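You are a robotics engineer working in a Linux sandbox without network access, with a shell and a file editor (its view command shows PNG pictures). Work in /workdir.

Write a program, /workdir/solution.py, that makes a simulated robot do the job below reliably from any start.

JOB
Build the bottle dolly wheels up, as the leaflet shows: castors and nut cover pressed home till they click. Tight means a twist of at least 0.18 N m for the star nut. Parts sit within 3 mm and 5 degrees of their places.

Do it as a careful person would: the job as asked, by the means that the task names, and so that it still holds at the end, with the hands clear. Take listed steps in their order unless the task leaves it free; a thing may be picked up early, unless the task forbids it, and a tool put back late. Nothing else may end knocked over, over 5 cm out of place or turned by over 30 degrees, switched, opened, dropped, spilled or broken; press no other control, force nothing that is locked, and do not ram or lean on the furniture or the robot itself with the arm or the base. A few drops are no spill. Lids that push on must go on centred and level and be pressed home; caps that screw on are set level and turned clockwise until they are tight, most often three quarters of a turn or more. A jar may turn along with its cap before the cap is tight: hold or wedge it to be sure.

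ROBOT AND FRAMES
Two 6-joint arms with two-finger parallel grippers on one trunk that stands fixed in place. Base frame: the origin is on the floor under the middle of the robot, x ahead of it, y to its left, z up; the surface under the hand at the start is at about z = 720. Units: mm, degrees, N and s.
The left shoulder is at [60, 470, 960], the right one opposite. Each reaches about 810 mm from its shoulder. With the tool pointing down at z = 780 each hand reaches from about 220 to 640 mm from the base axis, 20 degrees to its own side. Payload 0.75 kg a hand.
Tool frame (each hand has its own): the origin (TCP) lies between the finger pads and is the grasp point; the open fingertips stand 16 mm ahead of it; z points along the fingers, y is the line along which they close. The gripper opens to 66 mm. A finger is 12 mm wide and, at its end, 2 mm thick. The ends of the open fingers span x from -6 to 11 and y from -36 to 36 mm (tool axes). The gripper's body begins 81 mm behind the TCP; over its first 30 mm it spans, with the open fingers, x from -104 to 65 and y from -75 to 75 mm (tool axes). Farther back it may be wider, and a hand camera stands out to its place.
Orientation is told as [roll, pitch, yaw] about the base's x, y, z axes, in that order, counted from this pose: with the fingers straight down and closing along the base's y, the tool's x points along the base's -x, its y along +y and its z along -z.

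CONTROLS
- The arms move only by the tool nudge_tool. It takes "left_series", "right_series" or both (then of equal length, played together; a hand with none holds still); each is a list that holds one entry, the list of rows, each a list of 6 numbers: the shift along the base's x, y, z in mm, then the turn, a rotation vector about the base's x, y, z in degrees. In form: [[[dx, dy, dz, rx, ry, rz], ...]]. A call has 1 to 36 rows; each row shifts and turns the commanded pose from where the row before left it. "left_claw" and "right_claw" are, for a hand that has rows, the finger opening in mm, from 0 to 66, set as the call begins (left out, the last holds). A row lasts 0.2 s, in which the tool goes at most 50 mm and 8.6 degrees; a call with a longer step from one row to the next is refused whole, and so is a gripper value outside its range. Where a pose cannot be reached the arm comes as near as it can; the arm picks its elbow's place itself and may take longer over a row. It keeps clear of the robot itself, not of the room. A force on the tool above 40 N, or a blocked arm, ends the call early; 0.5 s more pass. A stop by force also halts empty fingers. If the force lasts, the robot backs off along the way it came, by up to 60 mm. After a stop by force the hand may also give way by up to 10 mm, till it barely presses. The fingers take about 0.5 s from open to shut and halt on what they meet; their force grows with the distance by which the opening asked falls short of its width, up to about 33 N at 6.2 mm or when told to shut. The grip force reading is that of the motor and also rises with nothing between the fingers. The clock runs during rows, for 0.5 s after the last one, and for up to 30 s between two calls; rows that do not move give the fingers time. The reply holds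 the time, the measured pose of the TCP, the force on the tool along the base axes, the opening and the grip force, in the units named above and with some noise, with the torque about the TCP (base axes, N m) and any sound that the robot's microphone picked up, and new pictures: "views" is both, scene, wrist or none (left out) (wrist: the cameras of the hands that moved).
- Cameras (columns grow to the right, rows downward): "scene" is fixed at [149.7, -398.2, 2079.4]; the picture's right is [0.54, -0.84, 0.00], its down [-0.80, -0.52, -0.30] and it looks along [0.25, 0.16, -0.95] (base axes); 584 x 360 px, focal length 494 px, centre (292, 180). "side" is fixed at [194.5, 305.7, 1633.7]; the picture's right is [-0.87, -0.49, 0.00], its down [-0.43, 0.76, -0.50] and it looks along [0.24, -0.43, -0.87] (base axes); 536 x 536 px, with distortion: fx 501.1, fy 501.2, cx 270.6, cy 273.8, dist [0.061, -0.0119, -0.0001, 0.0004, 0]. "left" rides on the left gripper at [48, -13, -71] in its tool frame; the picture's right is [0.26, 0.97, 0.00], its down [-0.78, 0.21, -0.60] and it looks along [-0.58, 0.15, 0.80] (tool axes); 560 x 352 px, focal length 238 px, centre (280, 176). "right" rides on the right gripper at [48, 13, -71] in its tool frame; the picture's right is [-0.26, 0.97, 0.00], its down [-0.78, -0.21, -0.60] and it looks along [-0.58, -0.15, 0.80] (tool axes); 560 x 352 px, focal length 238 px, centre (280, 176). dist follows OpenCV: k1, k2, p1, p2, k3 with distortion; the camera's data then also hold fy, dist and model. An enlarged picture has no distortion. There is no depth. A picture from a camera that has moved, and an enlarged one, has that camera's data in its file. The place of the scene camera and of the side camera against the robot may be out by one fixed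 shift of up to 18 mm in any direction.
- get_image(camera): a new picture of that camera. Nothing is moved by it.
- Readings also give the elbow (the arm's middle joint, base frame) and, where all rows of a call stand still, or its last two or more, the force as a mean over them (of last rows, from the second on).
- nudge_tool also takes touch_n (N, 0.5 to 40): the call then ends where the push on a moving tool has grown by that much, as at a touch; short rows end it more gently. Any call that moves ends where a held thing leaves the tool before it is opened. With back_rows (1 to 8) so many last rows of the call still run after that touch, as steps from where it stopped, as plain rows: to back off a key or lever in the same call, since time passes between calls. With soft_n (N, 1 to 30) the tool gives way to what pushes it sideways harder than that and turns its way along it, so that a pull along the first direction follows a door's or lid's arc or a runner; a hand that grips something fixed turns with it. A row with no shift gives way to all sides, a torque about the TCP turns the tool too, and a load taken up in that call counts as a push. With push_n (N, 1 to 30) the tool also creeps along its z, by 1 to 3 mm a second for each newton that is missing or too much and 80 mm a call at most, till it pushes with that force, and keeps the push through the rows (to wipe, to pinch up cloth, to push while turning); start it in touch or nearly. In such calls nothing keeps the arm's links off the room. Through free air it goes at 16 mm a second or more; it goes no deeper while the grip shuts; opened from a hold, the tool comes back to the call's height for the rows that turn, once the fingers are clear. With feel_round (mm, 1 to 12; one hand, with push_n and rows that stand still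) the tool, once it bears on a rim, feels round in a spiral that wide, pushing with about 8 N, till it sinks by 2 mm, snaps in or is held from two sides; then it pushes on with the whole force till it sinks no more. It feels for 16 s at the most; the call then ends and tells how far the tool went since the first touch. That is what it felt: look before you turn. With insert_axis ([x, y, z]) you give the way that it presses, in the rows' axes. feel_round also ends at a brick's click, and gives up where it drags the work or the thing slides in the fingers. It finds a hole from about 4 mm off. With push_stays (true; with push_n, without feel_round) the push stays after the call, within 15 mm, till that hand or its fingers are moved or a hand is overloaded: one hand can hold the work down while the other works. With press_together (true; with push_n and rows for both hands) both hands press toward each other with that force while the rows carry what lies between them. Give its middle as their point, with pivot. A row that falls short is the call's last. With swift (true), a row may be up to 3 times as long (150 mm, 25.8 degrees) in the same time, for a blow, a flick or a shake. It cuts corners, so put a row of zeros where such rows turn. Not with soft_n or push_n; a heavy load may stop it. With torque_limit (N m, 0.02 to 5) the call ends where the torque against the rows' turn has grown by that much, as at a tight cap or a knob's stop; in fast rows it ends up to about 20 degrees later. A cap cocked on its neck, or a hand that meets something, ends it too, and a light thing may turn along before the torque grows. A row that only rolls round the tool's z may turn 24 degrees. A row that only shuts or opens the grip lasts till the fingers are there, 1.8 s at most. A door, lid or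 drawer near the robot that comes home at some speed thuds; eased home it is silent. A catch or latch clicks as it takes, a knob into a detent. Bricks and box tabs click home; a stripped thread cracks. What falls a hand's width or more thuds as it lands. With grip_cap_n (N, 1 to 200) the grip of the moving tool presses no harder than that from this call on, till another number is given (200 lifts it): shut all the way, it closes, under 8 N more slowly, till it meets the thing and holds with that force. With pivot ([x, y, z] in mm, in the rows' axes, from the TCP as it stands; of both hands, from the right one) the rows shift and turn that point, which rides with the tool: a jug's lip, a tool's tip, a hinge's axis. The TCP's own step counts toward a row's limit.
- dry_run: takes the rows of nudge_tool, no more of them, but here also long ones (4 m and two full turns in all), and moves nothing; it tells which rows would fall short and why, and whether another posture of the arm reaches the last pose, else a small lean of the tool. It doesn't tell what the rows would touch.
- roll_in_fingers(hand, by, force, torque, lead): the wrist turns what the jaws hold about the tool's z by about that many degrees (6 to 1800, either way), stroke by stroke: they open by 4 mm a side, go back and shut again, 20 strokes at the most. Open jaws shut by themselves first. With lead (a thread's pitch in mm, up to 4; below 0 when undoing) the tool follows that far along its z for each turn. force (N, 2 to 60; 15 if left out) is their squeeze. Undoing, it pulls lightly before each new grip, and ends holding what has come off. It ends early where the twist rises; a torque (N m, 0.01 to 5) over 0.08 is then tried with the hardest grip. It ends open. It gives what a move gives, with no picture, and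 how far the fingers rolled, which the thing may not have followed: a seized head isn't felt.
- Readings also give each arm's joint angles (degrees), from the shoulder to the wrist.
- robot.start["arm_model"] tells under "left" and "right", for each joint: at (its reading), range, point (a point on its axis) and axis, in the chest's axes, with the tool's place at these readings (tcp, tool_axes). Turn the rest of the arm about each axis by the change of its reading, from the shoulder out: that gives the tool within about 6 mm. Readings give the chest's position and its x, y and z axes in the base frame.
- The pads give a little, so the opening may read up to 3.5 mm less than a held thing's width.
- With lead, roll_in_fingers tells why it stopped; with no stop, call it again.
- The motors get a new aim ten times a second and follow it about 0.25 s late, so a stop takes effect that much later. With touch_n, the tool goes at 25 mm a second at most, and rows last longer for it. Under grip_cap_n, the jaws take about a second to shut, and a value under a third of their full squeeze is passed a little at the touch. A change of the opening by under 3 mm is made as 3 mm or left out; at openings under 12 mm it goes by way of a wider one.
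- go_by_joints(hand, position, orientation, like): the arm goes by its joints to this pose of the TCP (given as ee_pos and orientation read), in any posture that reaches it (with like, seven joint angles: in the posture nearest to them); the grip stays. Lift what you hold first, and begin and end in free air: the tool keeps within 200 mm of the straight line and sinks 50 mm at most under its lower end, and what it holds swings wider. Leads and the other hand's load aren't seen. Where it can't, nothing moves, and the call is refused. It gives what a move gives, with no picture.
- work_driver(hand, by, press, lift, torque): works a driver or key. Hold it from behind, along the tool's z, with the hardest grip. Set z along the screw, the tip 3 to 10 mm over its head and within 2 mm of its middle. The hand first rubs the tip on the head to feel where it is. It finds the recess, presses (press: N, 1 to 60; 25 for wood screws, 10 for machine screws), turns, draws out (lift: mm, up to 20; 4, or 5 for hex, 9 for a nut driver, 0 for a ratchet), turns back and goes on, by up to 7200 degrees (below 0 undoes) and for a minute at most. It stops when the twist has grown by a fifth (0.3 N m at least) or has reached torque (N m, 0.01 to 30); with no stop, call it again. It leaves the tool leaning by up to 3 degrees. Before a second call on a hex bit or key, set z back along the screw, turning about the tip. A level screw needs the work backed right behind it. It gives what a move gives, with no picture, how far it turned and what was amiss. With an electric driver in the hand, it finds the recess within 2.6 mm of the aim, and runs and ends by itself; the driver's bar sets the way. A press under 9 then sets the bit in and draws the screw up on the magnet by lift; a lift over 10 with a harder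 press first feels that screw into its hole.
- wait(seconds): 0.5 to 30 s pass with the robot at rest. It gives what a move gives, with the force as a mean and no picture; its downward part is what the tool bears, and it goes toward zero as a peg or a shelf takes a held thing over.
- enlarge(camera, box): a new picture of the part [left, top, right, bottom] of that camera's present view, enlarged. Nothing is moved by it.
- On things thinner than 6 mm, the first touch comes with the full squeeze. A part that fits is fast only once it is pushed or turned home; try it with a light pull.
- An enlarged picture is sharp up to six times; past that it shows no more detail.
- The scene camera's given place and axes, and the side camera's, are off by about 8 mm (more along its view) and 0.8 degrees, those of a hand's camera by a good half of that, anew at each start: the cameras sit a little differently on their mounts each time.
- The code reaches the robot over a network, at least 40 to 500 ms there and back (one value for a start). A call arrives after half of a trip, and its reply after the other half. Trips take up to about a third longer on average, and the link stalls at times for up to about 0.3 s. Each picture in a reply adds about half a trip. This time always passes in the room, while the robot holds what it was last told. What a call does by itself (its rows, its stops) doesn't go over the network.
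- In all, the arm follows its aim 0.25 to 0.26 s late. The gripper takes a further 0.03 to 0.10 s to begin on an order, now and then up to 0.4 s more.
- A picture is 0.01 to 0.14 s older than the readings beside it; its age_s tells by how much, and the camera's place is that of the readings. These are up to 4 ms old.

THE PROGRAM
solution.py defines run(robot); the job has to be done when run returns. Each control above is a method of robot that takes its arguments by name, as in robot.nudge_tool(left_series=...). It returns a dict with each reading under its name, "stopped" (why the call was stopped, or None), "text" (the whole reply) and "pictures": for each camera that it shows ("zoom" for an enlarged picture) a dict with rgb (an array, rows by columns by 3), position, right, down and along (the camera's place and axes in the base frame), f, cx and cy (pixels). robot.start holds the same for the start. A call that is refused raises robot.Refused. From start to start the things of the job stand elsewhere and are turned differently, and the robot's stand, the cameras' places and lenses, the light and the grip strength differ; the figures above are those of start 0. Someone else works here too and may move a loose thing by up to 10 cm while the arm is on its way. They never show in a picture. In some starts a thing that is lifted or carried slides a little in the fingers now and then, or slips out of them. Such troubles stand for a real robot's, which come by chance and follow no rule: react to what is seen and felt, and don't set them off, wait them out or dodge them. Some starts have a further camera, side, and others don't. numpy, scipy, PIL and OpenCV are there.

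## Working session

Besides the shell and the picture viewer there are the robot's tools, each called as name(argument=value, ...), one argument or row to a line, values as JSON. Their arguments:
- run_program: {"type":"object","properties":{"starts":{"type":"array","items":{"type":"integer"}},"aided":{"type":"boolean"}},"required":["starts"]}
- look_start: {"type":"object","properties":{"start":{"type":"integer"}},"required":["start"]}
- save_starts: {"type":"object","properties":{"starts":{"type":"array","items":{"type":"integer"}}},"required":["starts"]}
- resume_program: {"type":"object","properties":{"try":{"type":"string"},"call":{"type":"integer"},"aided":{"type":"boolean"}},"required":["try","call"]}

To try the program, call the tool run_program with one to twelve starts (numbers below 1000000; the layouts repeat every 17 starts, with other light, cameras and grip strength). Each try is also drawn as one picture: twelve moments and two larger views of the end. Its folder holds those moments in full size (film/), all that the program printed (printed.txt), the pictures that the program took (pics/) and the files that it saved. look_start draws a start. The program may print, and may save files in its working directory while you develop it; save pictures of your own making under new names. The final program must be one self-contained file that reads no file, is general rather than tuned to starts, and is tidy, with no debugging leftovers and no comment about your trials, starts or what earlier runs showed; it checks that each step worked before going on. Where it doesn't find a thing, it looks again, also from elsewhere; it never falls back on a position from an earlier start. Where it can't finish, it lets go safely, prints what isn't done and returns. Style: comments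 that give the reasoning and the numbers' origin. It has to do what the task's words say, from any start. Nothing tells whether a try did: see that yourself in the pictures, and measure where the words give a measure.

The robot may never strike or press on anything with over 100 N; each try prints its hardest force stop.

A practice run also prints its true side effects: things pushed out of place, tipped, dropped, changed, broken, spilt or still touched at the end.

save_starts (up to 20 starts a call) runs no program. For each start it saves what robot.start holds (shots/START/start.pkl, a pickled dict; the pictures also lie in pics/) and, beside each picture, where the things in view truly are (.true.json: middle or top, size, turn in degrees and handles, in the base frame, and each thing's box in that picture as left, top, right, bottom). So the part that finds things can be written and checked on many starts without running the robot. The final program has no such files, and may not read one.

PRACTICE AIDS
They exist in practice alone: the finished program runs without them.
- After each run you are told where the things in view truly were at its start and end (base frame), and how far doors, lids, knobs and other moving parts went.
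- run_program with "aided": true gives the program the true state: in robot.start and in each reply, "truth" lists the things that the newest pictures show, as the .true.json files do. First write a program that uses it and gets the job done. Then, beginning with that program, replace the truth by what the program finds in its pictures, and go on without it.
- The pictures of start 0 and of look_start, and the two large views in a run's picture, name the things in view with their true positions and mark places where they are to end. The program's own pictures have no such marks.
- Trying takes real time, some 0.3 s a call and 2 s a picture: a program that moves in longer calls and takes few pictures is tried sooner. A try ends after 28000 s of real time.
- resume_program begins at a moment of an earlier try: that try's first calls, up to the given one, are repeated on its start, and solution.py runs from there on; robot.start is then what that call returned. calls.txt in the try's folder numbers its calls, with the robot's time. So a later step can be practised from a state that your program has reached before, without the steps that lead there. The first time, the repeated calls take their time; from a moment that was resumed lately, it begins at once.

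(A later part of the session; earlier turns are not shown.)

```bash
cd /workdir; cat src/a_geom.py src/b_shape.py src/c_parts.py
```

```text
import copy
import functools
import itertools
import re

import cv2
import numpy as np
from scipy.optimize import least_squares
from scipy.spatial import ConvexHull, cKDTree
from scipy.spatial.transform import Rotation

# ---------------------------------------------------------------------------------------------
# Geometry. Poses are 4 x 4 matrices, lengths mm, angles degrees.
# ---------------------------------------------------------------------------------------------

UP = np.array([0.0, 0.0, 1.0])
DOWN_AXES = np.diag([-1.0, 1.0, -1.0])  # the tool's axes at orientation [0, 0, 0]


def unit(v):
    v = np.asarray(v, float)
    return v / np.maximum(np.linalg.norm(v, axis=-1, keepdims=True), 1e-12)


def rot(vector):
    return Rotation.from_rotvec(np.asarray(vector, float), degrees=True).as_matrix()


def rotvec(matrix):
    return Rotation.from_matrix(matrix).as_rotvec(degrees=True)


def about(axis, angle):
    """Rotation about the x, y or z axis (0, 1, 2); the angle may be an array."""
    angle = np.radians(np.asarray(angle, float))
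    i, j = (axis + 1) % 3, (axis + 2) % 3
    m = np.zeros(angle.shape + (3, 3))
    m[..., axis, axis] = 1
    m[..., i, i] = m[..., j, j] = np.cos(angle)
    m[..., j, i] = np.sin(angle)
    m[..., i, j] = -np.sin(angle)
    return m


def rx(angle):
    return about(0, angle)


def ry(angle):
    return about(1, angle)


def rz(angle):
    return about(2, angle)


def pose(position=(0, 0, 0), axes=None):
    position = np.asarray(position, float)
    axes = np.eye(3) if axes is None else np.asarray(axes)
    t = np.zeros(np.broadcast_shapes(position.shape[:-1], axes.shape[:-2]) + (4, 4))
    t[..., :3, :3], t[..., :3, 3], t[..., 3, 3] = axes, position, 1
    return t


def inv(t):
    back = np.swapaxes(t[..., :3, :3], -1, -2)
    return pose(-(back @ t[..., :3, 3:])[..., 0], back)


def place(t, points):
    return np.asarray(points, float) @ t[:3, :3].T + t[:3, 3]


def shifted(t, shift):
    return pose(shift) @ t


def turned(t, vector, centre):
    """The pose t, turned by a rotation vector about a point."""
    return pose(centre, rot(vector)) @ pose(-np.asarray(centre, float)) @ t


def heading(v):
    return np.degrees(np.arctan2(v[..., 1], v[..., 0]))


def wrap(angle, period=360.0):
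    return (angle + period / 2) % period - period / 2


def angle_between(a, b):
    return np.degrees(np.arccos(np.clip(np.sum(unit(a) * unit(b), -1), -1, 1)))


def swing(a, b):
    """The smallest rotation vector that takes direction a to direction b."""
    return unit(np.cross(a, b)) * angle_between(a, b)


def nearest_turn(where, like, repeats):
    """A pose turned about its own z, by whole steps of so many to a turn (0: by any amount), to
    come nearest to another."""
    turn = heading((where[:3, :3].T @ like[:3, :3])[:, 0])
    return where @ pose(axes=rz(turn - wrap(turn, 360 / repeats) if repeats else turn))


def circle(radius, centre=(0, 0), start=0.0, end=360.0, step=10.0):
    a = np.radians(np.linspace(start, end, int(np.ceil(abs(end - start) / step)) + 1))
    return np.stack([np.cos(a), np.sin(a)], 1) * radius + centre


def prism(outline, low, high):
    return np.vstack([np.c_[outline, np.full(len(outline), float(z))] for z in (low, high)])


def lathe(profile, centre=(0, 0), step=10.0):
    """Corners of a body of revolution about z from its (radius, height) pairs."""
    return np.vstack([prism(circle(r, centre, step=step)[:-1], z, z) for r, z in profile])


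def box(x, y, z):
    return np.array(list(itertools.product(x, y, z)), float)


# ---------------------------------------------------------------------------------------------
# Shapes: unions of convex solids, with samples along the edges that a picture can show.
# ---------------------------------------------------------------------------------------------

PAINTS = ('yellow', 'blue', 'brown', 'wood', 'dark', 'tyre', 'grey')


class Shape:
    """A part's model. Each solid is (corners, colour); each hole is the (centre, radius, normal)
    of a round rim in one of its faces, or up to 2 mm under it."""

    def __init__(self, solids, holes=(), spacing=1.5, crispness=1.0):
        self.crispness = crispness  # how much better than most shapes' its edges show
        self.corners, self.planes, self.colours, self._sketches = [], [], [], {}
        edges, skin = [], []
        for corners, colour in solids:
            hull = ConvexHull(np.unique(np.round(corners, 6), axis=0))
            self.corners.append(hull.points[hull.vertices])
            self.planes.append(np.unique(np.round(hull.equations, 5), axis=0))
            self.colours.append(colour)
            edges += self._hull_edges(hull)
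            skin.append(self._hull_skin(hull, 2 * spacing))
        for centre, radius, normal in holes:
            normal = np.array(normal, float)
            axes = rot(swing(UP, normal)) if normal[2] > -0.99 else rx(180)
            rim = np.c_[circle(radius), np.zeros(37)] @ axes.T + centre
            edges += [(a, b, normal, normal, True) for a, b in zip(rim, rim[1:])]
        self._sample_edges(edges, spacing)
        self.skin, self.skin_normals = (np.vstack(c) for c in zip(*skin))
        self.skin_colours = np.repeat(self.colours, [len(s[0]) for s in skin])
        outer = self.depth(self.skin + 0.2 * self.skin_normals) < 0
        self.skin, self.skin_normals = self.skin[outer], self.skin_normals[outer]
        self.skin_colours = self.skin_colours[outer]
        every = np.vstack(self.corners)
        self.hull = every[ConvexHull(every).vertices]
        self.centre = (every.min(0) + every.max(0)) / 2
        self.radius = np.linalg.norm(every - self.centre, axis=1).max()

    @staticmethod
    def _hull_edges(hull):
        """Edges as (end, end, normal, normal, sharp). A soft edge shows only as an outline."""
        found = []
        for face, others in enumerate(hull.neighbors):
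            for opposite, other in enumerate(others):
                n1, n2 = hull.equations[face, :3], hull.equations[other, :3]
                if other > face and n1 @ n2 < 0.9999:
                    a, b = hull.points[np.delete(hull.simplices[face], opposite)]
                    found.append((a, b, n1, n2, n1 @ n2 < 0.8))
        return found

    @staticmethod
    def _hull_skin(hull, spacing):
        """Points spread evenly over the surface, with their normals."""
        a, b, c = np.moveaxis(hull.points[hull.simplices], 1, 0)
        area = np.cumsum(np.linalg.norm(np.cross(b - a, c - a), axis=1) / 2)
        k = np.arange(int(area[-1] / spacing ** 2) + 1) + 0.5
        face = np.searchsorted(area, k / len(k) * area[-1])
        u, v = np.sqrt(k * 0.7548776662 % 1)[:, None], (k * 0.5698402910 % 1)[:, None]
        return a[face] * (1 - u) + (b[face] * (1 - v) + c[face] * v) * u, hull.equations[face, :3]

    def _sample_edges(self, edges, spacing):
        a, b, n1, n2, sharp = (np.array(c) for c in zip(*edges))
        length = np.linalg.norm(b - a, axis=1)
        count = np.maximum(1, np.round(length / spacing).astype(int))
        e = np.repeat(np.arange(len(a)), count)
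        part = np.concatenate([(np.arange(n) + 0.5) / n for n in count])[:, None]
        points = a[e] + (b - a)[e] * part
        # Drop what is buried, and seams where two solids are flush: there, material fills half
        # of a small ring round the edge.
        across = np.cross(unit(b - a), n1)[e]
        ring = circle(0.3, start=15, end=345, step=30)
        rim = (n1 == n2).all(1)[e]
        surface = points + n1[e] * (rim * np.clip(self.depth(points), 0, 2))[:, None]
        filled = sum(self.depth(surface + u * n1[e] + v * across) > 0 for u, v in ring)
        keep = (filled < len(ring)) & ~(sharp[e] & (filled == len(ring) // 2) & ~rim)
        e = e[keep]
        self.points, self.surface, self.tangents = points[keep], surface[keep], unit(b - a)[e]
        self.normals, self.sharp = np.stack([n1[e], n2[e]]), sharp[e]
        self.lengths = (length / count)[e]

    def depth(self, points, least=-4.0):
        """How far each point lies inside the shape; below 0, down to least, about how far outside."""
        depth = np.full(len(points), least)
        for corners, planes in zip(self.corners, self.planes):
            near = np.maximum(corners.min(0) - points, points - corners.max(0)).max(1) < -least
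            depth[near] = np.maximum(depth[near], -(points[near] @ planes[:, :3].T + planes[:, 3]).max(1))
        return depth

    def distance(self, points, limit):
        """About how far outside the nearest of the points is, if that is less than limit."""
        points = points[np.linalg.norm(points - self.centre, axis=1) < self.radius + max(limit, 0)]
        for corners, planes in zip(self.corners, self.planes) if len(points) else ():
            near = points[np.maximum(corners.min(0) - points, points - corners.max(0)).max(1) < limit]
            limit = (near @ planes[:, :3].T + planes[:, 3]).max(1).min(initial=limit)
        return limit

    def hides(self, eye, points, swell=-0.15):
        """Whether the shape, grown by swell, lies between the eye and each point."""
        hidden = np.zeros(len(points), bool)
        rays = eye - points
        for corners, planes in zip(self.corners, self.planes):
            middle = corners.mean(0)
            size = np.linalg.norm(corners - middle, axis=1).max() + max(swell, 0)
            off = np.linalg.norm(np.cross(middle - points, unit(rays)), axis=1)
            near = np.flatnonzero(~hidden & (off < size))
            height = points[near] @ planes[:, :3].T + planes[:, 3] - swell
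            slope = rays[near] @ planes[:, :3].T
            cut = -height / np.where(np.abs(slope) < 1e-9, 1e-9, slope)
            enters = np.where(slope < -1e-9, cut, 0).max(1, initial=0)
            leaves = np.where(slope >= -1e-9, cut, 1).min(1, initial=1)
            hidden[near] = enters < leaves
        return hidden

    def visible_edges(self, eye):
        front = np.sum(self.normals * unit(eye - self.points), 2) > 0.02
        seen = np.flatnonzero(np.where(self.sharp, front.any(0), front[0] != front[1]))
        return seen[~self.hides(eye, self.surface[seen])]

    def visible_skin(self, eye):
        seen = np.flatnonzero(np.sum(self.skin_normals * unit(eye - self.skin), 1) > 0.25)
        return seen[~self.hides(eye, self.skin[seen])]

    def sketch(self, eye):
        """A few edge and skin samples that show from about this direction, with the skin samples'
        paints and weights. They are kept, since a search asks for the same directions again."""
        key = tuple(np.round(unit(eye - self.centre) * 6).astype(int))
        if key not in self._sketches:
            eye = self.centre + unit(key) * np.linalg.norm(eye - self.centre)
            edges, skin = self.visible_edges(eye), self.visible_skin(eye)
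            groups = [skin[self.skin_colours[skin] == paint] for paint in PAINTS]
            groups = [thinned(g, min(24, int(2 * len(g) ** 0.5))) for g in groups]
            paints = np.repeat(np.arange(len(PAINTS)), [len(g) for g in groups])
            self._sketches[key] = (thinned(edges, 90), np.concatenate(groups), paints,
                                   np.full(len(paints), 1 / max(len(paints), 1)))
        return self._sketches[key]


def thinned(items, count):
    return items[np.linspace(0, len(items) - 1, min(count, len(items))).astype(int)]


# ---------------------------------------------------------------------------------------------
# The parts, with dimensions measured from close pictures. Each has its origin at the bottom, on
# its axis, and z up as it sits in the finished dolly.
# ---------------------------------------------------------------------------------------------

TABLE = 720.0  # as the task gives it; the calibration measures heights from here
TRAY_FLOOR = 4.0
ARM_RADIUS, SOCKET_X, DOLLY_RADIUS = 88.4, 49.0, 152.4
DECK = 27.0  # the height of the hub's boss and of the mounted arms
STEM, AXLE = 18.0, np.array([10.0, 0.0, 52.0])  # of a castor


def hub_solids():
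    rim, half_slot = 62.0, 15.7
    solids = [lathe([(rim, 0), (rim, 5.2)], step=6), lathe([(16.9, 5.2), (16.9, 26.8)]),
              lathe([(6.5, 26.8), (6.5, 49.4), (5.6, 51)], step=15)]
    corner = np.degrees(np.arcsin(half_slot / rim))
    wedge = np.vstack([circle(rim, start=corner, end=72 - corner, step=6),
                       circle(half_slot / np.sin(np.radians(36)), start=36, end=36)])
    for k in range(5):
        solids += [prism(wedge, 5.2, 26.6) @ rz(72 * k).T,
                   lathe([(3.95, 5.2), (3.95, 23.3), (3.3, 24.6)], (42.2, 0), step=20) @ rz(72 * k).T]
    return [(s, 'grey') for s in solids], []


def arm_solids():
    outline = np.vstack([circle(15.3, (SOCKET_X, 0), -90, 90), [(-64.4, 15.3), (-64.4, -15.3)]])
    return ([(prism(outline, 5.2, DECK), 'blue'), (lathe([(15.3, 0), (15.3, 5.2)], (SOCKET_X, 0)), 'blue')],
            [((-46.2, 0, DECK), 4.5, UP), ((SOCKET_X, 0, DECK - 1.4), 5.6, UP)])


def plate_solids():
    return ([(lathe([(52, 0), (52, 4)], step=6), 'grey'), (lathe([(18.7, 4), (18.7, 15)]), 'grey')],
            [((0, 0, 15), 7.2, UP)])


def nut_solids():
    point = np.array([(0, 0), (14.9, 8.6), (22.3, 2), (22.3, -2), (14.9, -8.6)])
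    solids = [lathe([(23, 0), (23, 2)]), lathe([(6.5, 14.5), (6.5, 21)], step=15)]
    solids += [prism(point, 2, 14.5) @ rz(60 * k).T for k in range(6)]
    return [(s, 'dark') for s in solids], []


def cover_solids():
    return [(lathe([(14, 0), (14, 8.8), (13.8, 9.5), (13.2, 10)]), 'yellow')], []


def castor_solids():
    """The wheel trails towards +x and its axle lies along y."""
    axle = AXLE[::2]
    ear = np.vstack([circle(10.5, (7.8, 49.3), 0, 180, 15), [(-12, 25), (13.6, 25)]])
    tread = [(16.9 + 3.1 * np.cos(a), side * (6 + 3.1 * np.sin(a)))
             for a in np.radians([0, 22, 45, 68, 90]) for side in (1, -1)]
    sideways = [(prism(ear, 11.1, 13.8), 'dark'), (prism(ear, -11.1, -13.8), 'dark'),
                (lathe(tread, axle), 'tyre'), (lathe([(13.5, -9.5), (13.5, 9.5)], axle), 'yellow'),
                (lathe([(3, -14.8), (3, 14.8)], axle, 30), 'steel')]
    solids = [(corners @ rx(90).T, paint) for corners, paint in sideways]
    return solids + [(lathe([(4.3, 0), (5.5, 1.5), (5.5, STEM)], step=20), 'steel'),
                     (lathe([(13, STEM), (13, 23.6)], step=15), 'steel'),
                     (box((-12, 13.6), (-11.1, 11.1), (25, 27.7)), 'dark')], []


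def tray_solids():
    solids = [box((-155.5, 155.5), (-103.5, 103.5), (0, TRAY_FLOOR))]
    for side in (1, -1):
        solids += [box((side * 155.5, side * 153.5), (-103.5, 103.5), (TRAY_FLOOR, 11)),
                   box((-153.5, 153.5), (side * 103.5, side * 101.5), (TRAY_FLOOR, 11))]
    return [(s, 'brown') for s in solids], []


def rack_solids():
    """The tray that also holds the block with the castors' holes."""
    holes = [(34.7, -62), (34.7, 0), (34.7, 62), (106.5, -31), (106.5, 31)]
    return (tray_solids()[0] + [(box((9.4, 134.4), (-97.3, 97.3), (TRAY_FLOOR, 24)), 'wood')],
            [((x, y, 24), 6, UP) for x, y in holes])


class Kind:
    """A kind of thing: its model, how often it repeats in a turn about z (0: it is round), and
    its usual and its rare stances, each as groups of (turns, height of what it stands on)."""

    def __init__(self, name, model, spacing, repeats, usual, rare=(), crispness=1.0):
        self.name, self.model, self.repeats = name, model, repeats
        self.shape = Shape(*model, spacing, crispness)
        self.usual, self.rare = ([pose([0, 0, TABLE + floor - (self.shape.hull @ r[2]).min()], r)
                                  for turns, floor in groups for r in turns] for groups in (usual, rare))

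    def nearest_twin(self, where, like):
        """Of the poses that look the same as this one, the one nearest to another."""
        return nearest_turn(where, like, self.repeats)


def yawed(step, leans=(np.eye(3),), span=360):
    return [rz(a) @ lean for a in np.arange(0, span, step) for lean in leans]


LEVEL = [np.eye(3)]
LYING = yawed(15, [ry(tilt) @ rz(roll) for tilt in (70, 90, 110) for roll in range(0, 360, 30)])
HUB = Kind('hub', hub_solids(), 1.5, 5, [(yawed(8, span=72), 0)])
# A loose arm slopes by nearly 3 degrees, since its round end stands on the socket's boss.
ARM = Kind('arm', arm_solids(), 1.5, 1, [(yawed(6, [ry(-2.6)]), 3)],
           [(yawed(6, [rx(90), rx(-90), rx(180)]), 2), (yawed(6), 20), (yawed(6, [ry(12), ry(-14)]), 0)], 1.15)
PLATE = Kind('clamp plate', plate_solids(), 1.5, 0, [(LEVEL, 4)], [(LEVEL, 26), (yawed(30, [rx(12)]), 2)])
NUT = Kind('star nut', nut_solids(), 1.0, 6, [(yawed(12, span=60), 4)],
           [(yawed(12, span=60), 28), (yawed(30, [rx(158), rx(90)]), 2)])
COVER = Kind('nut cover', cover_solids(), 1.0, 0, [(LEVEL, 4)], [(LEVEL, 28), (yawed(20, [rx(90)], 180), 2)])
CASTOR = Kind('castor', castor_solids(), 1.0, 1, [(yawed(15), 6), (LYING, 2)], [(LYING, 24)], 1.12)
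TRAY = Kind('arm tray', tray_solids(), 4.0, 2, [(yawed(4, span=180), 0)])
RACK = Kind('castor tray', rack_solids(), 4.0, 1, [(yawed(4), 0)], crispness=0.9)


def assembly(members):
    """The kind of thing that (kind, pose) pairs make together."""
    solids = [(place(at, corners), paint) for kind, at in members for corners, paint in kind.model[0]]
    holes = [(place(at, centre), radius, at[:3, :3] @ normal)
             for kind, at in members for centre, radius, normal in kind.model[1]]
    return Kind('dolly', (solids, holes), 2.0, 1, [(yawed(3), 0)])


# The gripper in its tool frame, from the task's figures and from pictures of it. A finger is a
# wedge whose inner face, at y = 0, leans outward behind the pad.
FINGER_CORNERS = np.vstack([box((-6, 6), (0, 2), (16,)), box((-11, 12), (0, 9), (-2,)),
                            box((-22, 25), (3, 24), (-40,)), box((-28, 33), (4, 27), (-52, -66)),
                            box((-24, 28), (4, 27), (-80,))])
FINGERS = [Shape([(FINGER_CORNERS * [1, side, 1], 'dark')], spacing=2.5) for side in (1, -1)]
PALM = Shape([(box((-37, 37), (-79, 79), (-108, -78)), 'dark'),    # the fingers' rail
              (box((-40, 40), (-32, 32), (-235, -108)), 'dark'),   # the wrist
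              (box((-113, -40), (-29, 29), (-153, -106)), 'dark'),  # the bracket behind
              (box((37, 69), (-26, 26), (-97, -70)), 'dark')],     # the camera
             spacing=6.0)
FOREARM = Shape([(box((-40, 40), (-40, 40), (-330, 30)), 'dark')], spacing=10.0)
# The deck that the arms stand on reaches out over the table's edge. The size of their feet and
# columns is that which dry runs keep clear.
ROBOT_DECK = Shape([(box((-260, 188), (-610, 610), (780, 836)), 'dark')]
                   + [(box((60 - half, 60 + half), (y - half, y + half), (836, top)), 'dark')
                      for y in (-470, 470) for half, top in ((106, 912), (72, 975))], spacing=60.0)
# The leaflet is an A3 card that leans back by 27 degrees; a somewhat steeper wall stands for it.
WALL_LEAN = 20.0
WALL = Shape([(box((0, 200), (-330, 330), (-100, 330)) @ ry(WALL_LEAN).T, 'white')], spacing=60.0)
```

```bash
cd /workdir; cat src/i_handle.py
```

```text
# ---------------------------------------------------------------------------------------------
# Picking up and putting down.
# ---------------------------------------------------------------------------------------------

class Grips:
    """Ways to hold a part: the tool's poses in the part's frame and what each costs, with the
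    part's width between the fingers and their opening on the way there."""

    def __init__(self, girth, opening, choices):
        self.girth, self.opening = girth, opening
        self.tools, self.costs = (np.array(column) for column in zip(*choices))

    def bite(self):
        """The space that the fingertips sweep as they close."""
        return Shape([(box((-6, 6), (-self.opening / 2, self.opening / 2), (8, 16)), 'dark')], spacing=1.0)

    def only(self, choices):
        return Grips(self.girth, self.opening, choices)


def backed(tool, distance):
    return tool @ pose([0, 0, -distance])


def from_above(point, turn, lean=0, roll=0):
    """With lean below 0 the fingers point away from the camera's side."""
    return pose(point, rz(turn) @ ry(lean) @ rx(roll) @ DOWN_AXES)


def by_the_middle(heights, turns, leans, rolls=(0,)):
    """Grips with the fingertips, which stand 16 mm ahead of the tool's point, at the first of these
    heights or, for want of room, at a later one."""
    return [(backed(from_above((0, 0, height + 5 + abs(lean) / 14), turn, lean, roll), 11),
             (lean / 15) ** 2 + (roll / 6) ** 2 + 1.5 * k)
            for k, height in enumerate(heights) for turn in turns for lean in leans for roll in rolls]


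BY_STUD = Grips(13, 40, by_the_middle((30,), range(0, 360, 15), range(-40, 41, 8)))
BY_BOSS = Grips(37.4, 56, by_the_middle((6,), range(0, 360, 15), range(-30, 31, 6)))
BY_FLANGE = Grips(45, 60, by_the_middle((2, 5, 7.5), range(0, 360, 12), range(-48, 49, 6), (0, -8, 8)))
UPRIGHT = Grips(45, 62, by_the_middle((1,), range(0, 360, 5), (0,)))
BY_RIM = Grips(28, 42, by_the_middle((2, 4.5), range(0, 360, 15), range(-36, 37, 6)))
BY_SIDES = Grips(30, 44, [(from_above((x, 0, 23), 180, lean), (lean / 20) ** 2 + (x + 5) / 30)
                          for x in (-5, 7, 20) for lean in range(-30, 11, 5)])
BY_WAIST = Grips(30, 44, [(from_above((0, 0, 23), turn, lean), (lean / 20) ** 2)
                          for turn in (0, 180) for lean in range(-30, 31, 10)])
# Leaning across an arm holds it by its edges, which will do for carrying it.
ANYHOW = Grips(30, 48, [(from_above((x, 0, 23 + 0.3 * abs(roll)), turn, lean, roll),
                         (lean / 25) ** 2 + (roll / 10) ** 2 + abs(x) / 25)
                        for x in (-25, 0, 25) for turn in (0, 180) for lean in range(-40, 41, 10)
                        for roll in range(-36, 37, 6)])
# The wheel is on the far side from the camera, which would else see nothing of the fork.
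BY_EARS = Grips(27.8, 48, [(from_above((4, 0, 43), 0, lean), (lean / 15) ** 2) for lean in range(-25, 26, 5)])
# The gripper leans away from the wheel, if at all, to leave room there for the other hand.
BY_STEM = Grips(11, 28, [(pose((0, 0, 5), rz(around) @ ry(90)) @ backed(from_above((0, 0, 0), turn, side * lean), short),
                          (lean / 20) ** 2 + (short - 5) / 5)
                         for around in range(0, 360, 10) for turn, side in ((0, 1), (180, -1))
                         for lean in (0, 15, 30) for short in (5, 9, 12)])
# These only do for carrying a fallen castor: on the ears, on the fork's edges and across the wheel.
ROUGH = [Grips(27.8, 40, [(pose(point, ry(around)) @ backed(from_above((0, 0, 0), turn), short), (short - 5) / 6)
                          for point in ((3, 0, 36), AXLE) for around in range(-135, 136, 15)
                          for turn in (0, 180) for short in (5, 11)]),
         Grips(25.8, 38, [(pose((0.8, 0, 25), rx(side * 90) @ ry(around)) @ backed(from_above((0, 0, 0), turn, lean), short),
                           (short - 10) / 5 + (around / 20) ** 2)
                          for side in (1, -1) for around in (-20, 0, 20) for turn in (90, 270)
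                          for lean in range(-45, 46, 15) for short in (10, 16, 22)]),
         Grips(40, 51, [(pose(AXLE, rx(side * 90)) @ backed(from_above((0, 0, 0), turn + aside, lean, roll), short),
                         1 + (short - 10) / 4 + (roll / 15) ** 2 + (aside / 60) ** 2)
                        for side in (1, -1) for turn in (90, 270) for aside in range(-60, 61, 15)
                        for lean in range(-45, 46, 15) for roll in (-12, 0, 12) for short in (10, 14)])]
# For pressing with the fingertips, which stand TIP_GAP over the part: on the cover's top, and astride
# the wheel so that it cannot roll away.
TIP_GAP = 5.0
ON_TOP = {COVER: Grips(14, 14, [(from_above((0, 0, 26 + TIP_GAP), turn), 0) for turn in range(0, 360, 15)]),
          CASTOR: Grips(18, 18, [(from_above((AXLE[0], 0, 86 + TIP_GAP), turn), 0) for turn in (90, 270)])}


class Handler(Surveyor):
    def clear_at(self, hand, tool, openings, ignore=(), extra=()):
        """The room for the gripper at a pose and on its way in."""
        obstacles = self.obstacles(hand, ignore) + list(extra)
        return min(self.gap(hand.fingers(backed(tool, back), opening) + hand.body(hand.joints(backed(tool, back))),
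                            obstacles, 6) for back, opening in itertools.product((0, 15, 35), openings))

    def choose(self, hand, thing, grips, targets=None):
        """The best of these grips on a thing with which it can be taken to one of the targets
        (poses for the thing), as (cost, tool in the thing's frame); None if there is none."""
        tools = thing.pose @ grips.tools
        costs = (grips.costs + hand.strain(tools) + hand.strain(backed(tools, 55))
                 + 0.1 * travel_time(hand.joints(tools), hand.q) + (angle_between(tools[:, :3, 2], -UP) / 45) ** 4)
        # A quick test against the table and the robot's deck spares most of the full ones.
        body = np.vstack([place(at, thinned(shape.skin, 150)) for shape, at in hand.fingers(pose(), grips.opening) + [(PALM, pose())]])
        points = body @ np.swapaxes(tools[:, :3, :3], 1, 2) + tools[:, None, :3, 3]
        inside = [((points > solid.min(0)) & (points < solid.max(0))).all(2) for solid in ROBOT_DECK.corners]
        costs[np.any(inside + [points[..., 2] < TABLE], (0, 2))] = np.inf
        for failed in thing.failed:
            costs += 3 * np.exp(-np.sum((grips.tools - failed) ** 2 * [4, 4, 4, 0.01], (1, 2)))
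        if targets is not None:
            ends = np.array(targets)[None] @ grips.tools[:, None]
            later = (hand.strain(ends) + hand.strain(shifted(ends, 50 * UP))
                     + 0.1 * travel_time(hand.joints(ends), hand.joints(tools)[:, None]))
            costs = costs + later.min(1)
        obstacles, best = self.obstacles(hand), None
        trays = [(tray.shape, tray.pose) for tray in self.all(TRAY) + self.all(RACK)]
        for k in cheapest(costs, 400):
            if best and costs[k] > best[0]:
                break
            # A tray's thin rim must not get between the fingers, which would take the tray along.
            room = self.gap([(grips.bite, tools[k])], trays, 4)
            if room <= 1 or self.gap(hand.fingers(tools[k], grips.opening) + [(PALM, tools[k])], obstacles, 2) <= 1:
                continue
            room = min(room, self.clear_at(hand, tools[k], [grips.opening]),
                       self.clear_at(hand, tools[k], [grips.girth], [thing]))
            cost = costs[k] + (4 - min(room, 4)) ** 2 / 3
            if room > 1 and (best is None or cost < best[0]) and (targets is None or any(
                    self.clear_at(hand, ends[k, j], [grips.girth + 12], [thing]) > 1 for j in cheapest(later[k], 6))):
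                best = cost, grips.tools[k]
        return best

    def usable(self, hand, thing, grips):
        """Those of the grips that a hand can take on a thing as it lies, if any, with their costs there."""
        choices = [self.choose(hand, thing, grips.only([one])) for one in zip(grips.tools, grips.costs)]
        choices = [choice for choice in choices if choice]
        return grips.only([(tool, cost - min(c for c, _ in choices)) for cost, tool in choices]) if choices else grips

    def reach_for(self, hand, thing, grips, grip):
        """Brings the open fingers round a thing, after a last look at it from just before."""
        skin = place(inv(grip), thing.shape.skin)
        mouth = max(20 - skin[(np.abs(skin[:, :2]) < [14, 40]).all(1), 2].min(), 3)
        self.go(hand, hand.joints(backed(thing.pose @ grip, max(55, mouth + 10))), 2, grips.opening)
        before = thing.pose
        if not self.locate(hand, thing):
            raise Lost(thing)
        if np.linalg.norm(offset(thing.pose, before, grip[:3, 3]) / [8, 8, 8, 8, 8, 8]) > 1:
            raise Setback(f'the {thing.kind.name} was not where it had been')
        tool, hand.clicked = thing.pose @ grip, False
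        hand.check(hand.shift(hand.line_up(tool, tool[:3, 2], mouth, within=1.0)))
        miss = tool[:3, 3] - hand.tool[:3, 3]
        if np.linalg.norm(miss) > 6:
            hand.shift(-tool[:3, 2] * mouth)
            raise Setback(f'the fingers did not get round the {thing.kind.name}')
        if miss @ tool[:3, 2] > 1:
            hand.check(hand.shift(tool[:3, 2] * (miss @ tool[:3, 2])))

    def close_on(self, hand, thing, grips, grip):
        """The pads draw the part into their middle and square it to them."""
        hold = inv(hand.tool) @ thing.pose
        hand.grip(0)
        if not -5 < hand.width - grips.girth < 6:
            hand.grip(grips.opening)
            hand.shift(-hand.tool[:3, 2] * 40)
            raise Setback(f'the fingers did not get hold of the {thing.kind.name}')
        hold = moved(hold, offset(inv(grip), hold, grip[:3, 3]) * [0, 1, 0, 1, 0, 1], grip[:3, 3])
        hand.load, hand.hold, hand.girth, hand.grips = thing, hold, hand.width, grips

    def measure_hold(self, hand):
        """Finds how the load sits in the fingers, which shift it as they close and may let it slide.
        As it must be there, a lower bar will do: the dark parts show few edges from so near, and
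        glare may hide the colour."""
        thing, picture = hand.load, hand.picture(hand.load.surround(6))
        slips = np.vstack([np.eye(6), -np.eye(6)])[::2] * [7, 7, 7, 12, 12, 12]
        best = Sighting(thing.pose)
        for steps in ([np.zeros(6)], slips):
            guesses = [hand.tool @ moved(hand.hold, step, place(inv(hand.hold), (0, 0, 0))) for step in steps]
            best = max(best, self.examine(picture, thing.shape, guesses, (3, 3, 3, 4, 4, 4), thing, 4),
                       key=lambda sighting: sighting.score - 0.02 * (sighting is not best))
            if convincing(best):
                break
        found = best.edges + max(best.colour, 0.5) / 4 > 0.68
        if found:
            thing.pose, hand.hold = best.pose, inv(hand.tool) @ best.pose
        return found

    def grasp(self, hand, things, grips, targets=None):
        """Looks at whichever of the things is the easiest to take to one of the targets, and shuts
        the fingers on it."""
        for thing in things[:1] if len(things) == 1 else self.by_ease(hand, things, grips, targets):
            if not self.inspect(hand, thing):
                raise Lost(thing)
            choice = self.choose(hand, thing, grips, targets)
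            if choice:
                thing.source = thing.pose
                thing.failed.append(choice[1])
                self.reach_for(hand, thing, grips, choice[1])
                self.close_on(hand, thing, grips, choice[1])
                thing.failed.clear()
                return
        raise NoGrip(f'the {hand.side} hand finds no grip on the {things[0].kind.name}')

    def by_ease(self, hand, things, grips, targets):
        choices = [(self.choose(hand, thing, grips, targets), thing) for thing in things]
        return [thing for _, thing in sorted((c for c in choices if c[0]), key=lambda c: c[0][0] - 9 * c[1].stray)]

    def lift(self, hand, height=40):
        """Lifts the load straight up, and then if need be out from under the robot's deck."""
        start = hand.tool
        ends = [hand.joints(shifted(start, (ahead, 0, height))) for ahead in (0, 20, 40)]
        deck = [self.gap([(hand.load.shape, hand.tool_at(q) @ hand.hold)], [(ROBOT_DECK, pose())], 12) for q in ends]
        hand.follow(hand.straight(shifted(start, min(height, 24) * UP), 8) + [ends[np.argmax(deck)]], pace=10, rest=1)
        self.measure_hold(hand)

    def let_go(self, hand, back=45):
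        hand.relax()
        opening, hand.load = hand.girth + 16, None
        hand.grip(opening)
        hand.follow(hand.straight(backed(hand.tool, back), 10), pace=15, rest=1)

    def meeting(self, giver, taker, grips):
        """Where the giver should hold its load, and by which of the grips the taker should get it
        there. Both hands point down as far as they can, and keep low in case it falls."""
        turns = Rotation.random(4000, random_state=0).as_matrix()
        easy = np.argsort(grips.costs)[:3]
        pointing = np.array([inv(giver.hold)[:3, 2], grips.tools[easy[0], :3, 2]])
        turns = turns[((turns @ pointing.T)[:, 2] < -0.35).all(1)]
        places = box(range(270, 480, 50), range(-160, 161, 40), range(810, 980, 40))
        poses = pose(places[:, None], turns).reshape(-1, 4, 4)
        tools = poses @ inv(giver.hold)
        costs = giver.strain(tools) + giver.strain(backed(tools, 45)) + (poses[:, 2, 3] - TABLE) / 120
        poses, tools, costs = (column[np.isfinite(costs)] for column in (poses, tools, costs))
        takes = poses[:, None] @ grips.tools[easy]
        costs = costs[:, None] + grips.costs[easy] + taker.strain(takes) + taker.strain(backed(takes, 70))
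        for k, j in zip(*np.unravel_index(cheapest(costs, 200), costs.shape)):
            q, after = giver.joints(tools[k]), giver.body(giver.joints(tools[k])) + giver.fingers(tools[k])
            if (self.room(giver, q) >= ROOM and self.room(taker, taker.joints(takes[k, j]), grips.opening) >= ROOM
                    and self.clear_at(taker, takes[k, j], [grips.opening, grips.girth], [giver.load], after) > 2):
                return q, grips.tools[easy[j]]
        raise Setback('the hands cannot meet')

    def hand_over(self, giver, grips, target):
        """Passes the load to the other hand, by one of the grips with which that gets to the target."""
        taker, thing, ends = self.other(giver), giver.load, target @ grips.tools
        later = 2 * (taker.strain(ends) + taker.strain(shifted(ends, 50 * UP)))
        self.park(taker)
        posture, grip = self.meeting(giver, taker, grips.only(zip(grips.tools, grips.costs + later)))
        self.go(giver, posture, 2)
        # The arms may disagree by some mm up here, so the taker goes by its own looks.
        self.go(taker, taker.joints(backed(thing.pose @ grip, 75)), 2, grips.opening)
        if not self.locate(taker, thing):
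            giver.grip(0)
            giver.check(True)
            raise Setback(f'the {thing.kind.name} is not to be seen in the {giver.side} hand')
        self.reach_for(taker, thing, grips, grip)
        self.close_on(taker, thing, grips, grip)
        giver.load = None
        self.let_go(giver)
        self.park(giver)

    def put_down(self, hand, targets):
        """Sets the load on the table or a tray, at the handiest of the targets."""
        thing, tools = hand.load, np.reshape(targets, (-1, 4, 4)) @ inv(hand.hold)
        costs = hand.strain(tools) + hand.strain(shifted(tools, 40 * UP)) + 0.1 * travel_time(hand.joints(tools), hand.q)
        best = next((k for k in cheapest(costs, 40) if self.clear_at(hand, tools[k], [hand.girth + 12]) > -2), None)
        if best is None:
            raise Setback(f'there is no room to put down the {thing.kind.name}')
        self.go(hand, hand.joints(shifted(tools[best], 30 * UP)))
        hand.check(hand.shift(hand.line_up(shifted(tools[best], -3 * UP), -UP, 9, within=2.0), pace=3))
        self.let_go(hand)
        thing.pose = pose([*thing.pose[:2, 3], targets[best][2, 3]], targets[best][:3, :3])

    def drag(self, hand, thing, grips):
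        """With the fingertips on its top, draws a thing out of a corner to where it can be gripped."""
        start, tips, options = thing.pose, ON_TOP[thing.kind], []
        for step in prism(circle(18, step=30)[1:], 0, 0)[:12]:
            thing.pose = shifted(start, step)
            options += [(choice[0], tuple(step)) for choice in [self.choose(hand, thing, grips)] if choice]
        thing.pose = start
        choice = self.choose(hand, thing, tips)
        if not options or not choice:
            raise NoGrip(f'the {thing.kind.name} cannot be got at')
        self.reach_for(hand, thing, tips, choice[1])
        hand.shift(-TIP_GAP * UP, pace=2.5)
        tool, step = hand.tool, np.array(min(options)[1])
        hand.check(hand.press([shifted(tool, share * step) for share in (0, 0.5, 1)], 6, pace=3))
        thing.pose = shifted(thing.pose, (hand.tool - tool)[:3, 3] * [1, 1, 0])
        hand.relax()
        hand.follow(hand.straight(backed(hand.tool, 40), 10), pace=15, rest=1)

    def move(self, hand, things, grips, targets):
        """Takes one of the things, or the one already held, to one of the targets."""
        if not hand.load:
            self.park(self.other(hand))
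            self.grasp(hand, things, grips, targets)
            self.lift(hand)
        self.put_down(hand, targets)
```

```bash
cd /workdir; cat src/k_job.py
```

```text
# ---------------------------------------------------------------------------------------------
# The job, in the leaflet's order. Each step starts from whatever state it finds, so that it can
# simply be called again after a setback.
# ---------------------------------------------------------------------------------------------

PARTS = {ARM: 5, PLATE: 1, NUT: 1, COVER: 1, CASTOR: 5}
PITCH = 2.5  # of the stud's thread, as measured
TIGHT = 0.27  # N m: half as much again as the task asks, for the error of the reading


class Job(Builder):
    def __init__(self, robot):
        super().__init__(robot)
        # An arm enters between the hub's wedges, whose tops are 21.4 above the slot's floor. The nut
        # sinks by only 1.5 before its thread holds it up, so it has to be well centred instead.
        self.seats = [Seat(ARM, self.hub, pose(axes=rz(72 * k)) @ pose([ARM_RADIUS, 0, 0]), 21.4, 16.5,
                           point=(-46.2, 0, 5.2), give=0.7) for k in range(5)]
        self.seats += [Seat(PLATE, self.hub, pose(DECK * UP), 24, 19.8),
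                       Seat(NUT, self.hub, pose((DECK + 15) * UP), 9, 10, slack=1.7)]
        self.vacated = []  # places in the tray that arms have left

    def free(self, kind):
        return [seat for seat in self.seats if seat.kind is kind and not seat.part]

    def take_stock(self):
        """Finds the castor tray with its parts, and the arm tray. The arms wait for the left hand."""
        self.search(RACK, 1, [(430, -380, 170)])
        self.search(TRAY, 1, [(430, 230, 170)])
        rack = self.all(RACK)[0]
        for kind in (PLATE, NUT, COVER):
            self.search(kind, 1, [(*rack.centre[:2], 140)])
        # Fallen castors have rolled round the block.
        self.search(CASTOR, 5, [(*place(rack.pose, (x, y, 0))[:2], 115) for x in (160, -60) for y in (110, -110)])
        # The leaflet stands behind the castor tray and whatever lies beyond it.
        far = max(place(inv(rack.pose) @ t.pose, t.shape.hull)[:, 0].max() for t in [rack] + self.all(CASTOR))
        self.wall, self.floor = rack.pose @ pose([far + 12, 60, 0]), TABLE

    def find_again(self, thing):
        """Finds a thing that was dropped or moved. Someone else moves a thing by 10 cm at the most."""
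        near = [(*thing.centre[:2], 130)]
        if thing is self.dolly:
            others = [t for t in self.things if t is not thing]
            self.things = list(others)
            try:
                self.search(thing.kind, 1, near)
                thing.pose = thing.kind.nearest_twin(self.things[-1].pose, thing.pose)
            finally:
                self.things = others + [thing]
            return
        hand = min((h for h in (self.left, self.right) if not h.load), key=lambda h: np.linalg.norm(h.tool[:3, 3] - thing.centre))
        for seat in self.free(thing.kind):  # it may have fallen onto its seat
            if np.linalg.norm(self.misfit(thing, seat)[:2]) < 12:
                thing.pose = self.target(seat, thing.pose)
                thing.stray = True
                if self.inspect(hand, thing, thorough=True):
                    return
        if thing in self.things:
            self.things.remove(thing)
        known = self.all(thing.kind)
        self.search(thing.kind, PARTS[thing.kind] - len(self.mounted(thing.kind)), near)
        for found in self.all(thing.kind):
            found.stray |= found not in known

    def site_hub(self, turn=None):
        """Moves the bare hub to the best spot, with this turn or with any."""
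        hand, hub, spot = self.right, self.dolly, self.best_spot()
        if turn is None and not hand.load and np.linalg.norm(spot - hub.pose[:3, 3]) < 12:
            return
        turns = range(-60, 61, 15) if turn is None else wrap(turn, 72) + np.array([0, -72, 72])
        self.move(hand, [hub], BY_STUD, [pose(spot, rz(heading(hub.pose[:3, 0]) + t)) for t in turns])
        if not self.inspect(hand, hub):
            raise Lost(hub)

    def bearing(self, hand, seat):
        """How far round the dolly a seat is from facing a hand's shoulder."""
        centre = self.dolly.pose[:3, 3]
        return wrap(heading(self.target(seat)[:3, 3] - centre) - heading(SHOULDERS[hand.side] - centre))

    def effort(self, hand, seat, grips, frame):
        """How strained a hand is at a seat when the dolly has the pose frame: with its load, or
        else with the best of these grips."""
        tools, costs = (inv(hand.hold)[None], 0) if hand.load else (grips.tools, grips.costs)
        turns = (0,) if seat.kind.repeats == 1 else np.arange(0, 360, 30)
        ends = frame @ seat.bearer.pose @ seat.at @ pose(axes=rz(turns))[:, None] @ tools
        # It is cramped by the robot's deck on the one side, and by the leaflet on the other.
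        leaflet = (inv(self.wall @ pose(axes=ry(WALL_LEAN))) @ ends)[..., 0, :] @ np.c_[PALM.hull, [1] * len(PALM.hull)].T
        cramped = (np.maximum(260 - ends[..., 0, 3], 0) + 2 * np.maximum(leaflet.max(-1) + 15, 0)) / 8
        return np.min(hand.strain(ends) + hand.strain(shifted(ends, 50 * UP)) + cramped + costs)

    def swing_dolly(self, turn):
        """Slides the dolly to its best spot and turns it by up to this much. It is taken by an arm
        or, if none is in reach, by the stud, which may slip in the fingers."""
        dolly = self.dolly
        by_arm = Grips(30, 44, [(arm.pose @ tool, cost) for arm in self.mounted(ARM)
                                for tool, cost in zip(BY_WAIST.tools, BY_WAIST.costs)])
        for grips, most in [(by_arm, 108), (by_arm, 72), (BY_STUD, 108), (by_arm, 36)]:
            if grips is BY_STUD and self.mounted(PLATE):
                continue
            goal = pose(self.best_spot(), rz(np.clip(turn, -most, most)) @ dolly.pose[:3, :3])
            choices = [(self.choose(hand, dolly, grips, [goal]), hand) for hand in (self.left, self.right) if not hand.load]
            for _, hand in sorted((c for c in choices if c[0]), key=lambda c: c[0][0]):
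                self.park(self.other(hand))
                self.grasp(hand, [dolly], grips, [goal])
                hand.load = None
                self.slide(hand, goal, 2 if grips is BY_STUD else -2)
                self.let_go(hand)
                if not self.inspect(hand, dolly):
                    raise Lost(dolly)
                return
        raise Setback('the dolly cannot be turned')

    def offer(self, hand, kind, grips):
        """The free seat that a hand can best fill; the dolly is moved if there is none."""
        seats = self.free(kind)
        for seat in seats:
            if any(self.engaged(thing, seat) for thing in self.all(kind)):
                return seat
        for _ in range(5):
            efforts = [self.effort(hand, seat, grips, self.dolly.pose) for seat in seats]
            spot, axes = self.best_spot(), self.dolly.pose[:3, :3]
            least, turn = min((abs(turn) / 150 + self.effort(hand, seat, grips, pose(spot, rz(turn) @ axes)), turn)
                              for turn in range(-180, 180, 6) for seat in seats)
            if min(efforts) < max(2, least + 0.5):
                return seats[np.argmin(efforts + np.abs([self.bearing(hand, seat) for seat in seats]) / 1000)]
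            if self.mounted(ARM):
                self.swing_dolly(turn)
            else:
                self.site_hub(turn)
        raise Setback(f'no seat for the {kind.name} is in reach')

    def fetch(self, hand, seat, grips, things=None):
        """Gets a part for a seat into the fingers. One that is part way onto its seat is taken
        where it is."""
        if not hand.load:
            self.park(self.other(hand))
            things = [t for t in self.all(seat.kind) if self.engaged(t, seat)] or things or self.all(seat.kind)
            turns = (0,) if seat.kind.repeats == 1 else range(0, 360, 30)
            self.grasp(hand, things, grips, [self.target(seat) @ pose(axes=rz(turn)) for turn in turns])
            if not self.engaged(hand.load, seat):
                self.vacated += [hand.load.pose] * (seat.kind is ARM)
                self.lift(hand)

    def bring_nearer(self, hand):
        """Moves an arm that is too far off for a proper grip to a place that another has left."""
        places = [where for where in self.vacated if self.vacant(ARM.shape, where, hand.load)]
        if not places:
            raise Setback('no arm is in reach')
        self.move(hand, self.all(ARM), ANYHOW, places[:2])

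    def lay_arm(self):
        """Lays an arm on its peg, and with it turns the hub so that the next slot is in reach."""
        hand = self.left
        if hand.load and hand.grips is ANYHOW:
            self.bring_nearer(hand)
        seat = self.offer(hand, ARM, BY_SIDES)
        try:
            self.fetch(hand, seat, BY_SIDES)
        except NoGrip:
            self.bring_nearer(hand)
            self.fetch(hand, seat, BY_SIDES)
        arm = hand.load
        self.insert(hand, seat, self.target(seat), short=1.5)
        self.lower(hand, seat)
        turns = [self.bearing(hand, other) for other in self.free(ARM) if other is not seat]
        turn = min(turns, key=abs) if turns else 0
        spot, grip = self.best_spot(), inv(self.dolly.pose) @ hand.tool
        goals = [pose(spot, rz(np.clip(turn, -rest, rest) - turn) @ self.dolly.pose[:3, :3]) for rest in range(36, 110, 6)]
        for goal in [goal for goal in goals if hand.strain(goal @ grip) < 1.5][:1]:
            self.slide(hand, goal)
        self.let_go(hand)
        self.confirm(hand, arm, seat)
        self.seats.append(Seat(CASTOR, seat.part, pose([SOCKET_X, 0, DECK - STEM]), STEM, STEM - 4.5))

    def lay_plate(self):
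        hand = self.right
        seat = self.offer(hand, PLATE, BY_BOSS)
        self.fetch(hand, seat, BY_BOSS)
        plate = hand.load
        self.insert(hand, seat, self.handiest(hand, seat))
        self.lower(hand, seat)
        self.let_go(hand)
        self.confirm(hand, plate, seat)

    def twist(self, hand, seat, span, push):
        """Turns the held nut clockwise by up to span, and returns whether it got tight. The hand
        bears down, so that friction holds the dolly; that gives some 0.5 N m before the dolly turns
        along, and so spares the thread. A nut that runs free reads up to 0.15 N m, the wrist's friction."""
        axis, tool, angle, torques = self.target(seat)[:3, 3], hand.tool, 0, [0.15]
        while angle < span:
            excess = torques[-1] - min(np.median(torques), 0.2)
            angles = np.linspace(angle, min(angle + (12 if excess > 0.12 else 40), span), 6)
            path = [shifted(turned(tool, -a * UP, axis), -PITCH * a / 360 * UP) for a in angles]
            hand.check(hand.press(path, push + 8 * (excess > 0.12), pace=20))
            angle, torques = angles[-1], torques + [hand.moment[2]]
            if max(min(torques[-2:]), torques[-1] - 0.2) - min(np.median(torques), 0.2) > TIGHT:
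                return True
        return False

    def screw_nut(self):
        hand, (nut,) = self.right, self.all(NUT)
        seat = self.offer(hand, NUT, UPRIGHT)
        if not self.engaged(nut, seat):
            # A nut that lay near the robot is held aslant. Its thread is only started that way.
            self.fetch(hand, seat, BY_FLANGE)
            self.insert(hand, seat, self.handiest(hand, seat, -140))
            self.twist(hand, seat, 60, 9)
        for _ in range(7):  # it takes three turns, and the wrist makes nearly one at a time
            if hand.load:
                self.let_go(hand, 25)
            rolls = hand.joints(nut.pose @ UPRIGHT.tools)[:, 5]
            wound_back = UPRIGHT.only(zip(UPRIGHT.tools, np.abs(rolls + 155) / 20))
            self.grasp(hand, [nut], wound_back)
            self.measure_hold(hand)
            if not self.sight(hand, seat) or np.linalg.norm(self.misfit(nut, seat)[:2]) > 4:
                raise Setback('the star nut is not on the stud')
            if self.twist(hand, seat, 160 - hand.q[5], 16):
                self.let_go(hand)
                self.confirm(hand, nut, seat)
                self.seats.append(Seat(COVER, seat.part, pose(14.5 * UP), 6.5, 4.3, slack=2.5))
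                return
        raise Setback('the star nut does not get tight')

    def snap_in(self, hand, seat, grips, things=None):
        """Puts a part on its seat and presses it home: in the fingers or, if it slides in them, from
        above. The click tells that it is home."""
        self.fetch(hand, seat, grips, things)
        part, tips = hand.load, ON_TOP[seat.kind]
        self.insert(hand, seat, self.handiest(hand, seat))
        self.bear_on(hand, seat, inv(hand.hold))
        if not hand.clicked:
            self.let_go(hand)
            part.pose = shifted(self.target(seat, part.pose), seat.entered / 2 * UP)
            if not self.inspect(hand, part) or not self.sight(hand, seat):
                raise Lost(part)
            choice = self.engaged(part, seat) and self.choose(hand, part, tips)
            if choice:
                self.reach_for(hand, part, tips, choice[1])
                hand.shift(-TIP_GAP * UP, pace=2.5)
                self.bear_on(hand, seat, backed(choice[1], -TIP_GAP))
        if hand.clicked:
            self.count_in(part, seat, self.target(seat, part.pose))
        self.let_go(hand)
        if not seat.part:
            raise Setback(f'the {part.kind.name} does not click')

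    def fit_cover(self):
        hand = self.right
        seat = self.offer(hand, COVER, UPRIGHT)
        try:
            self.fetch(hand, seat, BY_RIM)
        except NoGrip:
            self.drag(hand, *self.all(COVER), BY_RIM)
        self.snap_in(hand, seat, BY_RIM)

    def clearings(self, castor):
        """Poses for a castor in the open: on the block or in the other half of its tray, whichever is
        handier. It can rest on an ear, on its back, or on its wheel and stem; the two nearest of these
        attitudes are offered."""
        spots = np.vstack([box((-50, -75, -100), (-45, 0, 45), (TRAY_FLOOR,)), box((72,), (-45, 0, 45), (24,))])
        costs, spots = np.abs(spots[:, 1]) / 5, place(self.all(RACK)[0].pose, spots)
        costs += np.abs(spots[:, 0] - 390) / 2
        for other in self.all(CASTOR):
            costs += (other is not castor) * 3 * np.maximum(95 - np.linalg.norm(spots - other.centre, axis=1), 0)
        spot = spots[np.argmin(costs)]
        rests = sorted((rx(90), rx(-90), ry(-94), ry(65)), key=lambda rest: -rest[2] @ castor.pose[2, :3])
        return [pose(spot - [*(axes @ castor.shape.centre)[:2], (castor.shape.hull @ axes[2]).min()], axes)
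                for axes in yawed(30, rests[:2])]

    def next_castor(self):
        """The castor that is the least trouble, the hand that picks it up, and its grips. One that
        lies is taken by its stem and passed to the other hand; if its stem is hard to get at, it is
        first moved into the open."""
        options = []
        for hand, castor in itertools.product((self.left, self.right), self.all(CASTOR)):
            begun = [seat for seat in self.free(CASTOR) if self.engaged(castor, seat)]
            for grips, trouble in [(BY_EARS, 0), (BY_STEM, 6)] + [(grips, 11) for grips in ROUGH]:
                if trouble - 100 * len(begun) < min((option[0] for option in options), default=np.inf):
                    choice = self.choose(hand, castor, grips, self.clearings(castor) if grips in ROUGH else None)
                    if choice:
                        options.append((choice[0] + trouble - 100 * len(begun), castor, hand, grips))
        if not options:
            raise NoGrip('no castor can be gripped as it lies')
        return min(options, key=lambda option: option[0])[1:]

    def fit_castor(self):
        holder = next((hand for hand in (self.left, self.right) if hand.load), None)
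        castor, hand, grips = (holder.load, holder, holder.grips) if holder else self.next_castor()
        if grips in ROUGH:
            self.move(hand, [castor], grips, self.clearings(castor))
            grips = BY_STEM
        fitter = hand if grips is BY_EARS else self.other(hand)
        seat = self.offer(fitter, CASTOR, self.usable(hand, castor, grips) if grips is BY_EARS and not holder else BY_EARS)
        if grips is BY_STEM:
            if not hand.load:
                self.park(fitter)
                self.grasp(hand, [castor], BY_STEM)
                self.lift(hand)
            self.hand_over(hand, BY_EARS, self.target(seat))
        self.snap_in(fitter, seat, BY_EARS, [castor])

    def handiest(self, hand, seat, roll=0):
        """A seat's pose; for a round part, turned so that the wrist is nearest to a roll."""
        targets = self.target(seat) @ pose(axes=rz((0,) if seat.kind.repeats == 1 else np.arange(0, 360, 5)))
        tools = targets @ inv(hand.hold)
        return targets[np.argmin(hand.strain(tools) + np.abs(hand.joints(tools)[:, 5] - roll) / 100)]

    def persist(self, step, *arguments):
        """Tries a step till it works, finding again whatever gets lost on the way."""
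        lost = []
        for attempts_left in range(7, -1, -1):
            try:
                while lost:
                    self.find_again(lost[-1])
                    lost.pop()
                return step(*arguments)
            except (Setback, self.robot.Refused) as setback:
                if not attempts_left:
                    raise
                if isinstance(setback, Lost) and setback.thing not in lost:
                    lost.append(setback.thing)

    def add(self, kind, count):
        """Fits one more part of a kind, unless so many are on already."""
        steps = {ARM: self.lay_arm, PLATE: self.lay_plate, NUT: self.screw_nut, COVER: self.fit_cover,
                 CASTOR: self.fit_castor}
        if len(self.mounted(kind)) < count:
            steps[kind]()

    def work(self):
        self.persist(self.calibrate, self.right)
        self.persist(self.take_stock)
        self.persist(self.site_hub)
        self.persist(self.calibrate, self.left)
        self.persist(self.search, ARM, 5, [(*self.all(TRAY)[0].centre[:2], 140)])
        for kind, count in PARTS.items():
            for k in range(count):
                self.persist(self.add, kind, k + 1)

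    def withdraw(self, hand):
        """Leaves a load on its seat or in a tray, and takes the hand out of the way."""
        thing = hand.load
        if thing and any(self.engaged(thing, seat) for seat in self.free(thing.kind)):
            self.let_go(hand)
        elif thing:
            spots = [place(tray.pose, box((-90, -45), (-45, 0, 45), (TRAY_FLOOR,))) for tray in self.all(TRAY) + self.all(RACK)]
            spots = np.vstack(spots + [[*thing.source[:2, 3], place(thing.source, thing.shape.hull)[:, 2].min()]])
            turns = yawed(30, [rot(swing(hand.tool[:3, 2], -UP)) @ thing.pose[:3, :3]]) + [thing.source[:3, :3]]
            targets = [pose(spot - [0, 0, (thing.shape.hull @ axes[2]).min()], axes) for spot in spots for axes in turns]
            self.put_down(hand, [where for where in targets if self.vacant(thing.shape, where, thing)])
        self.park(hand)


def run(robot):
    job = Job(robot)
    try:
        job.work()
    except (Setback, robot.Refused) as setback:
        print('Cannot finish:', setback)
    for hand in (job.left, job.right):
        try:
            job.withdraw(hand)
        except (Setback, robot.Refused) as setback:
            print(f'The {hand.side} hand stays where it is:', setback)
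    missing = [f'{count - len(job.mounted(kind))} x {kind.name}' for kind, count in PARTS.items()
               if len(job.mounted(kind)) < count]
    print('Not fitted: ' + ', '.join(missing) if missing else 'The dolly is built.')
```

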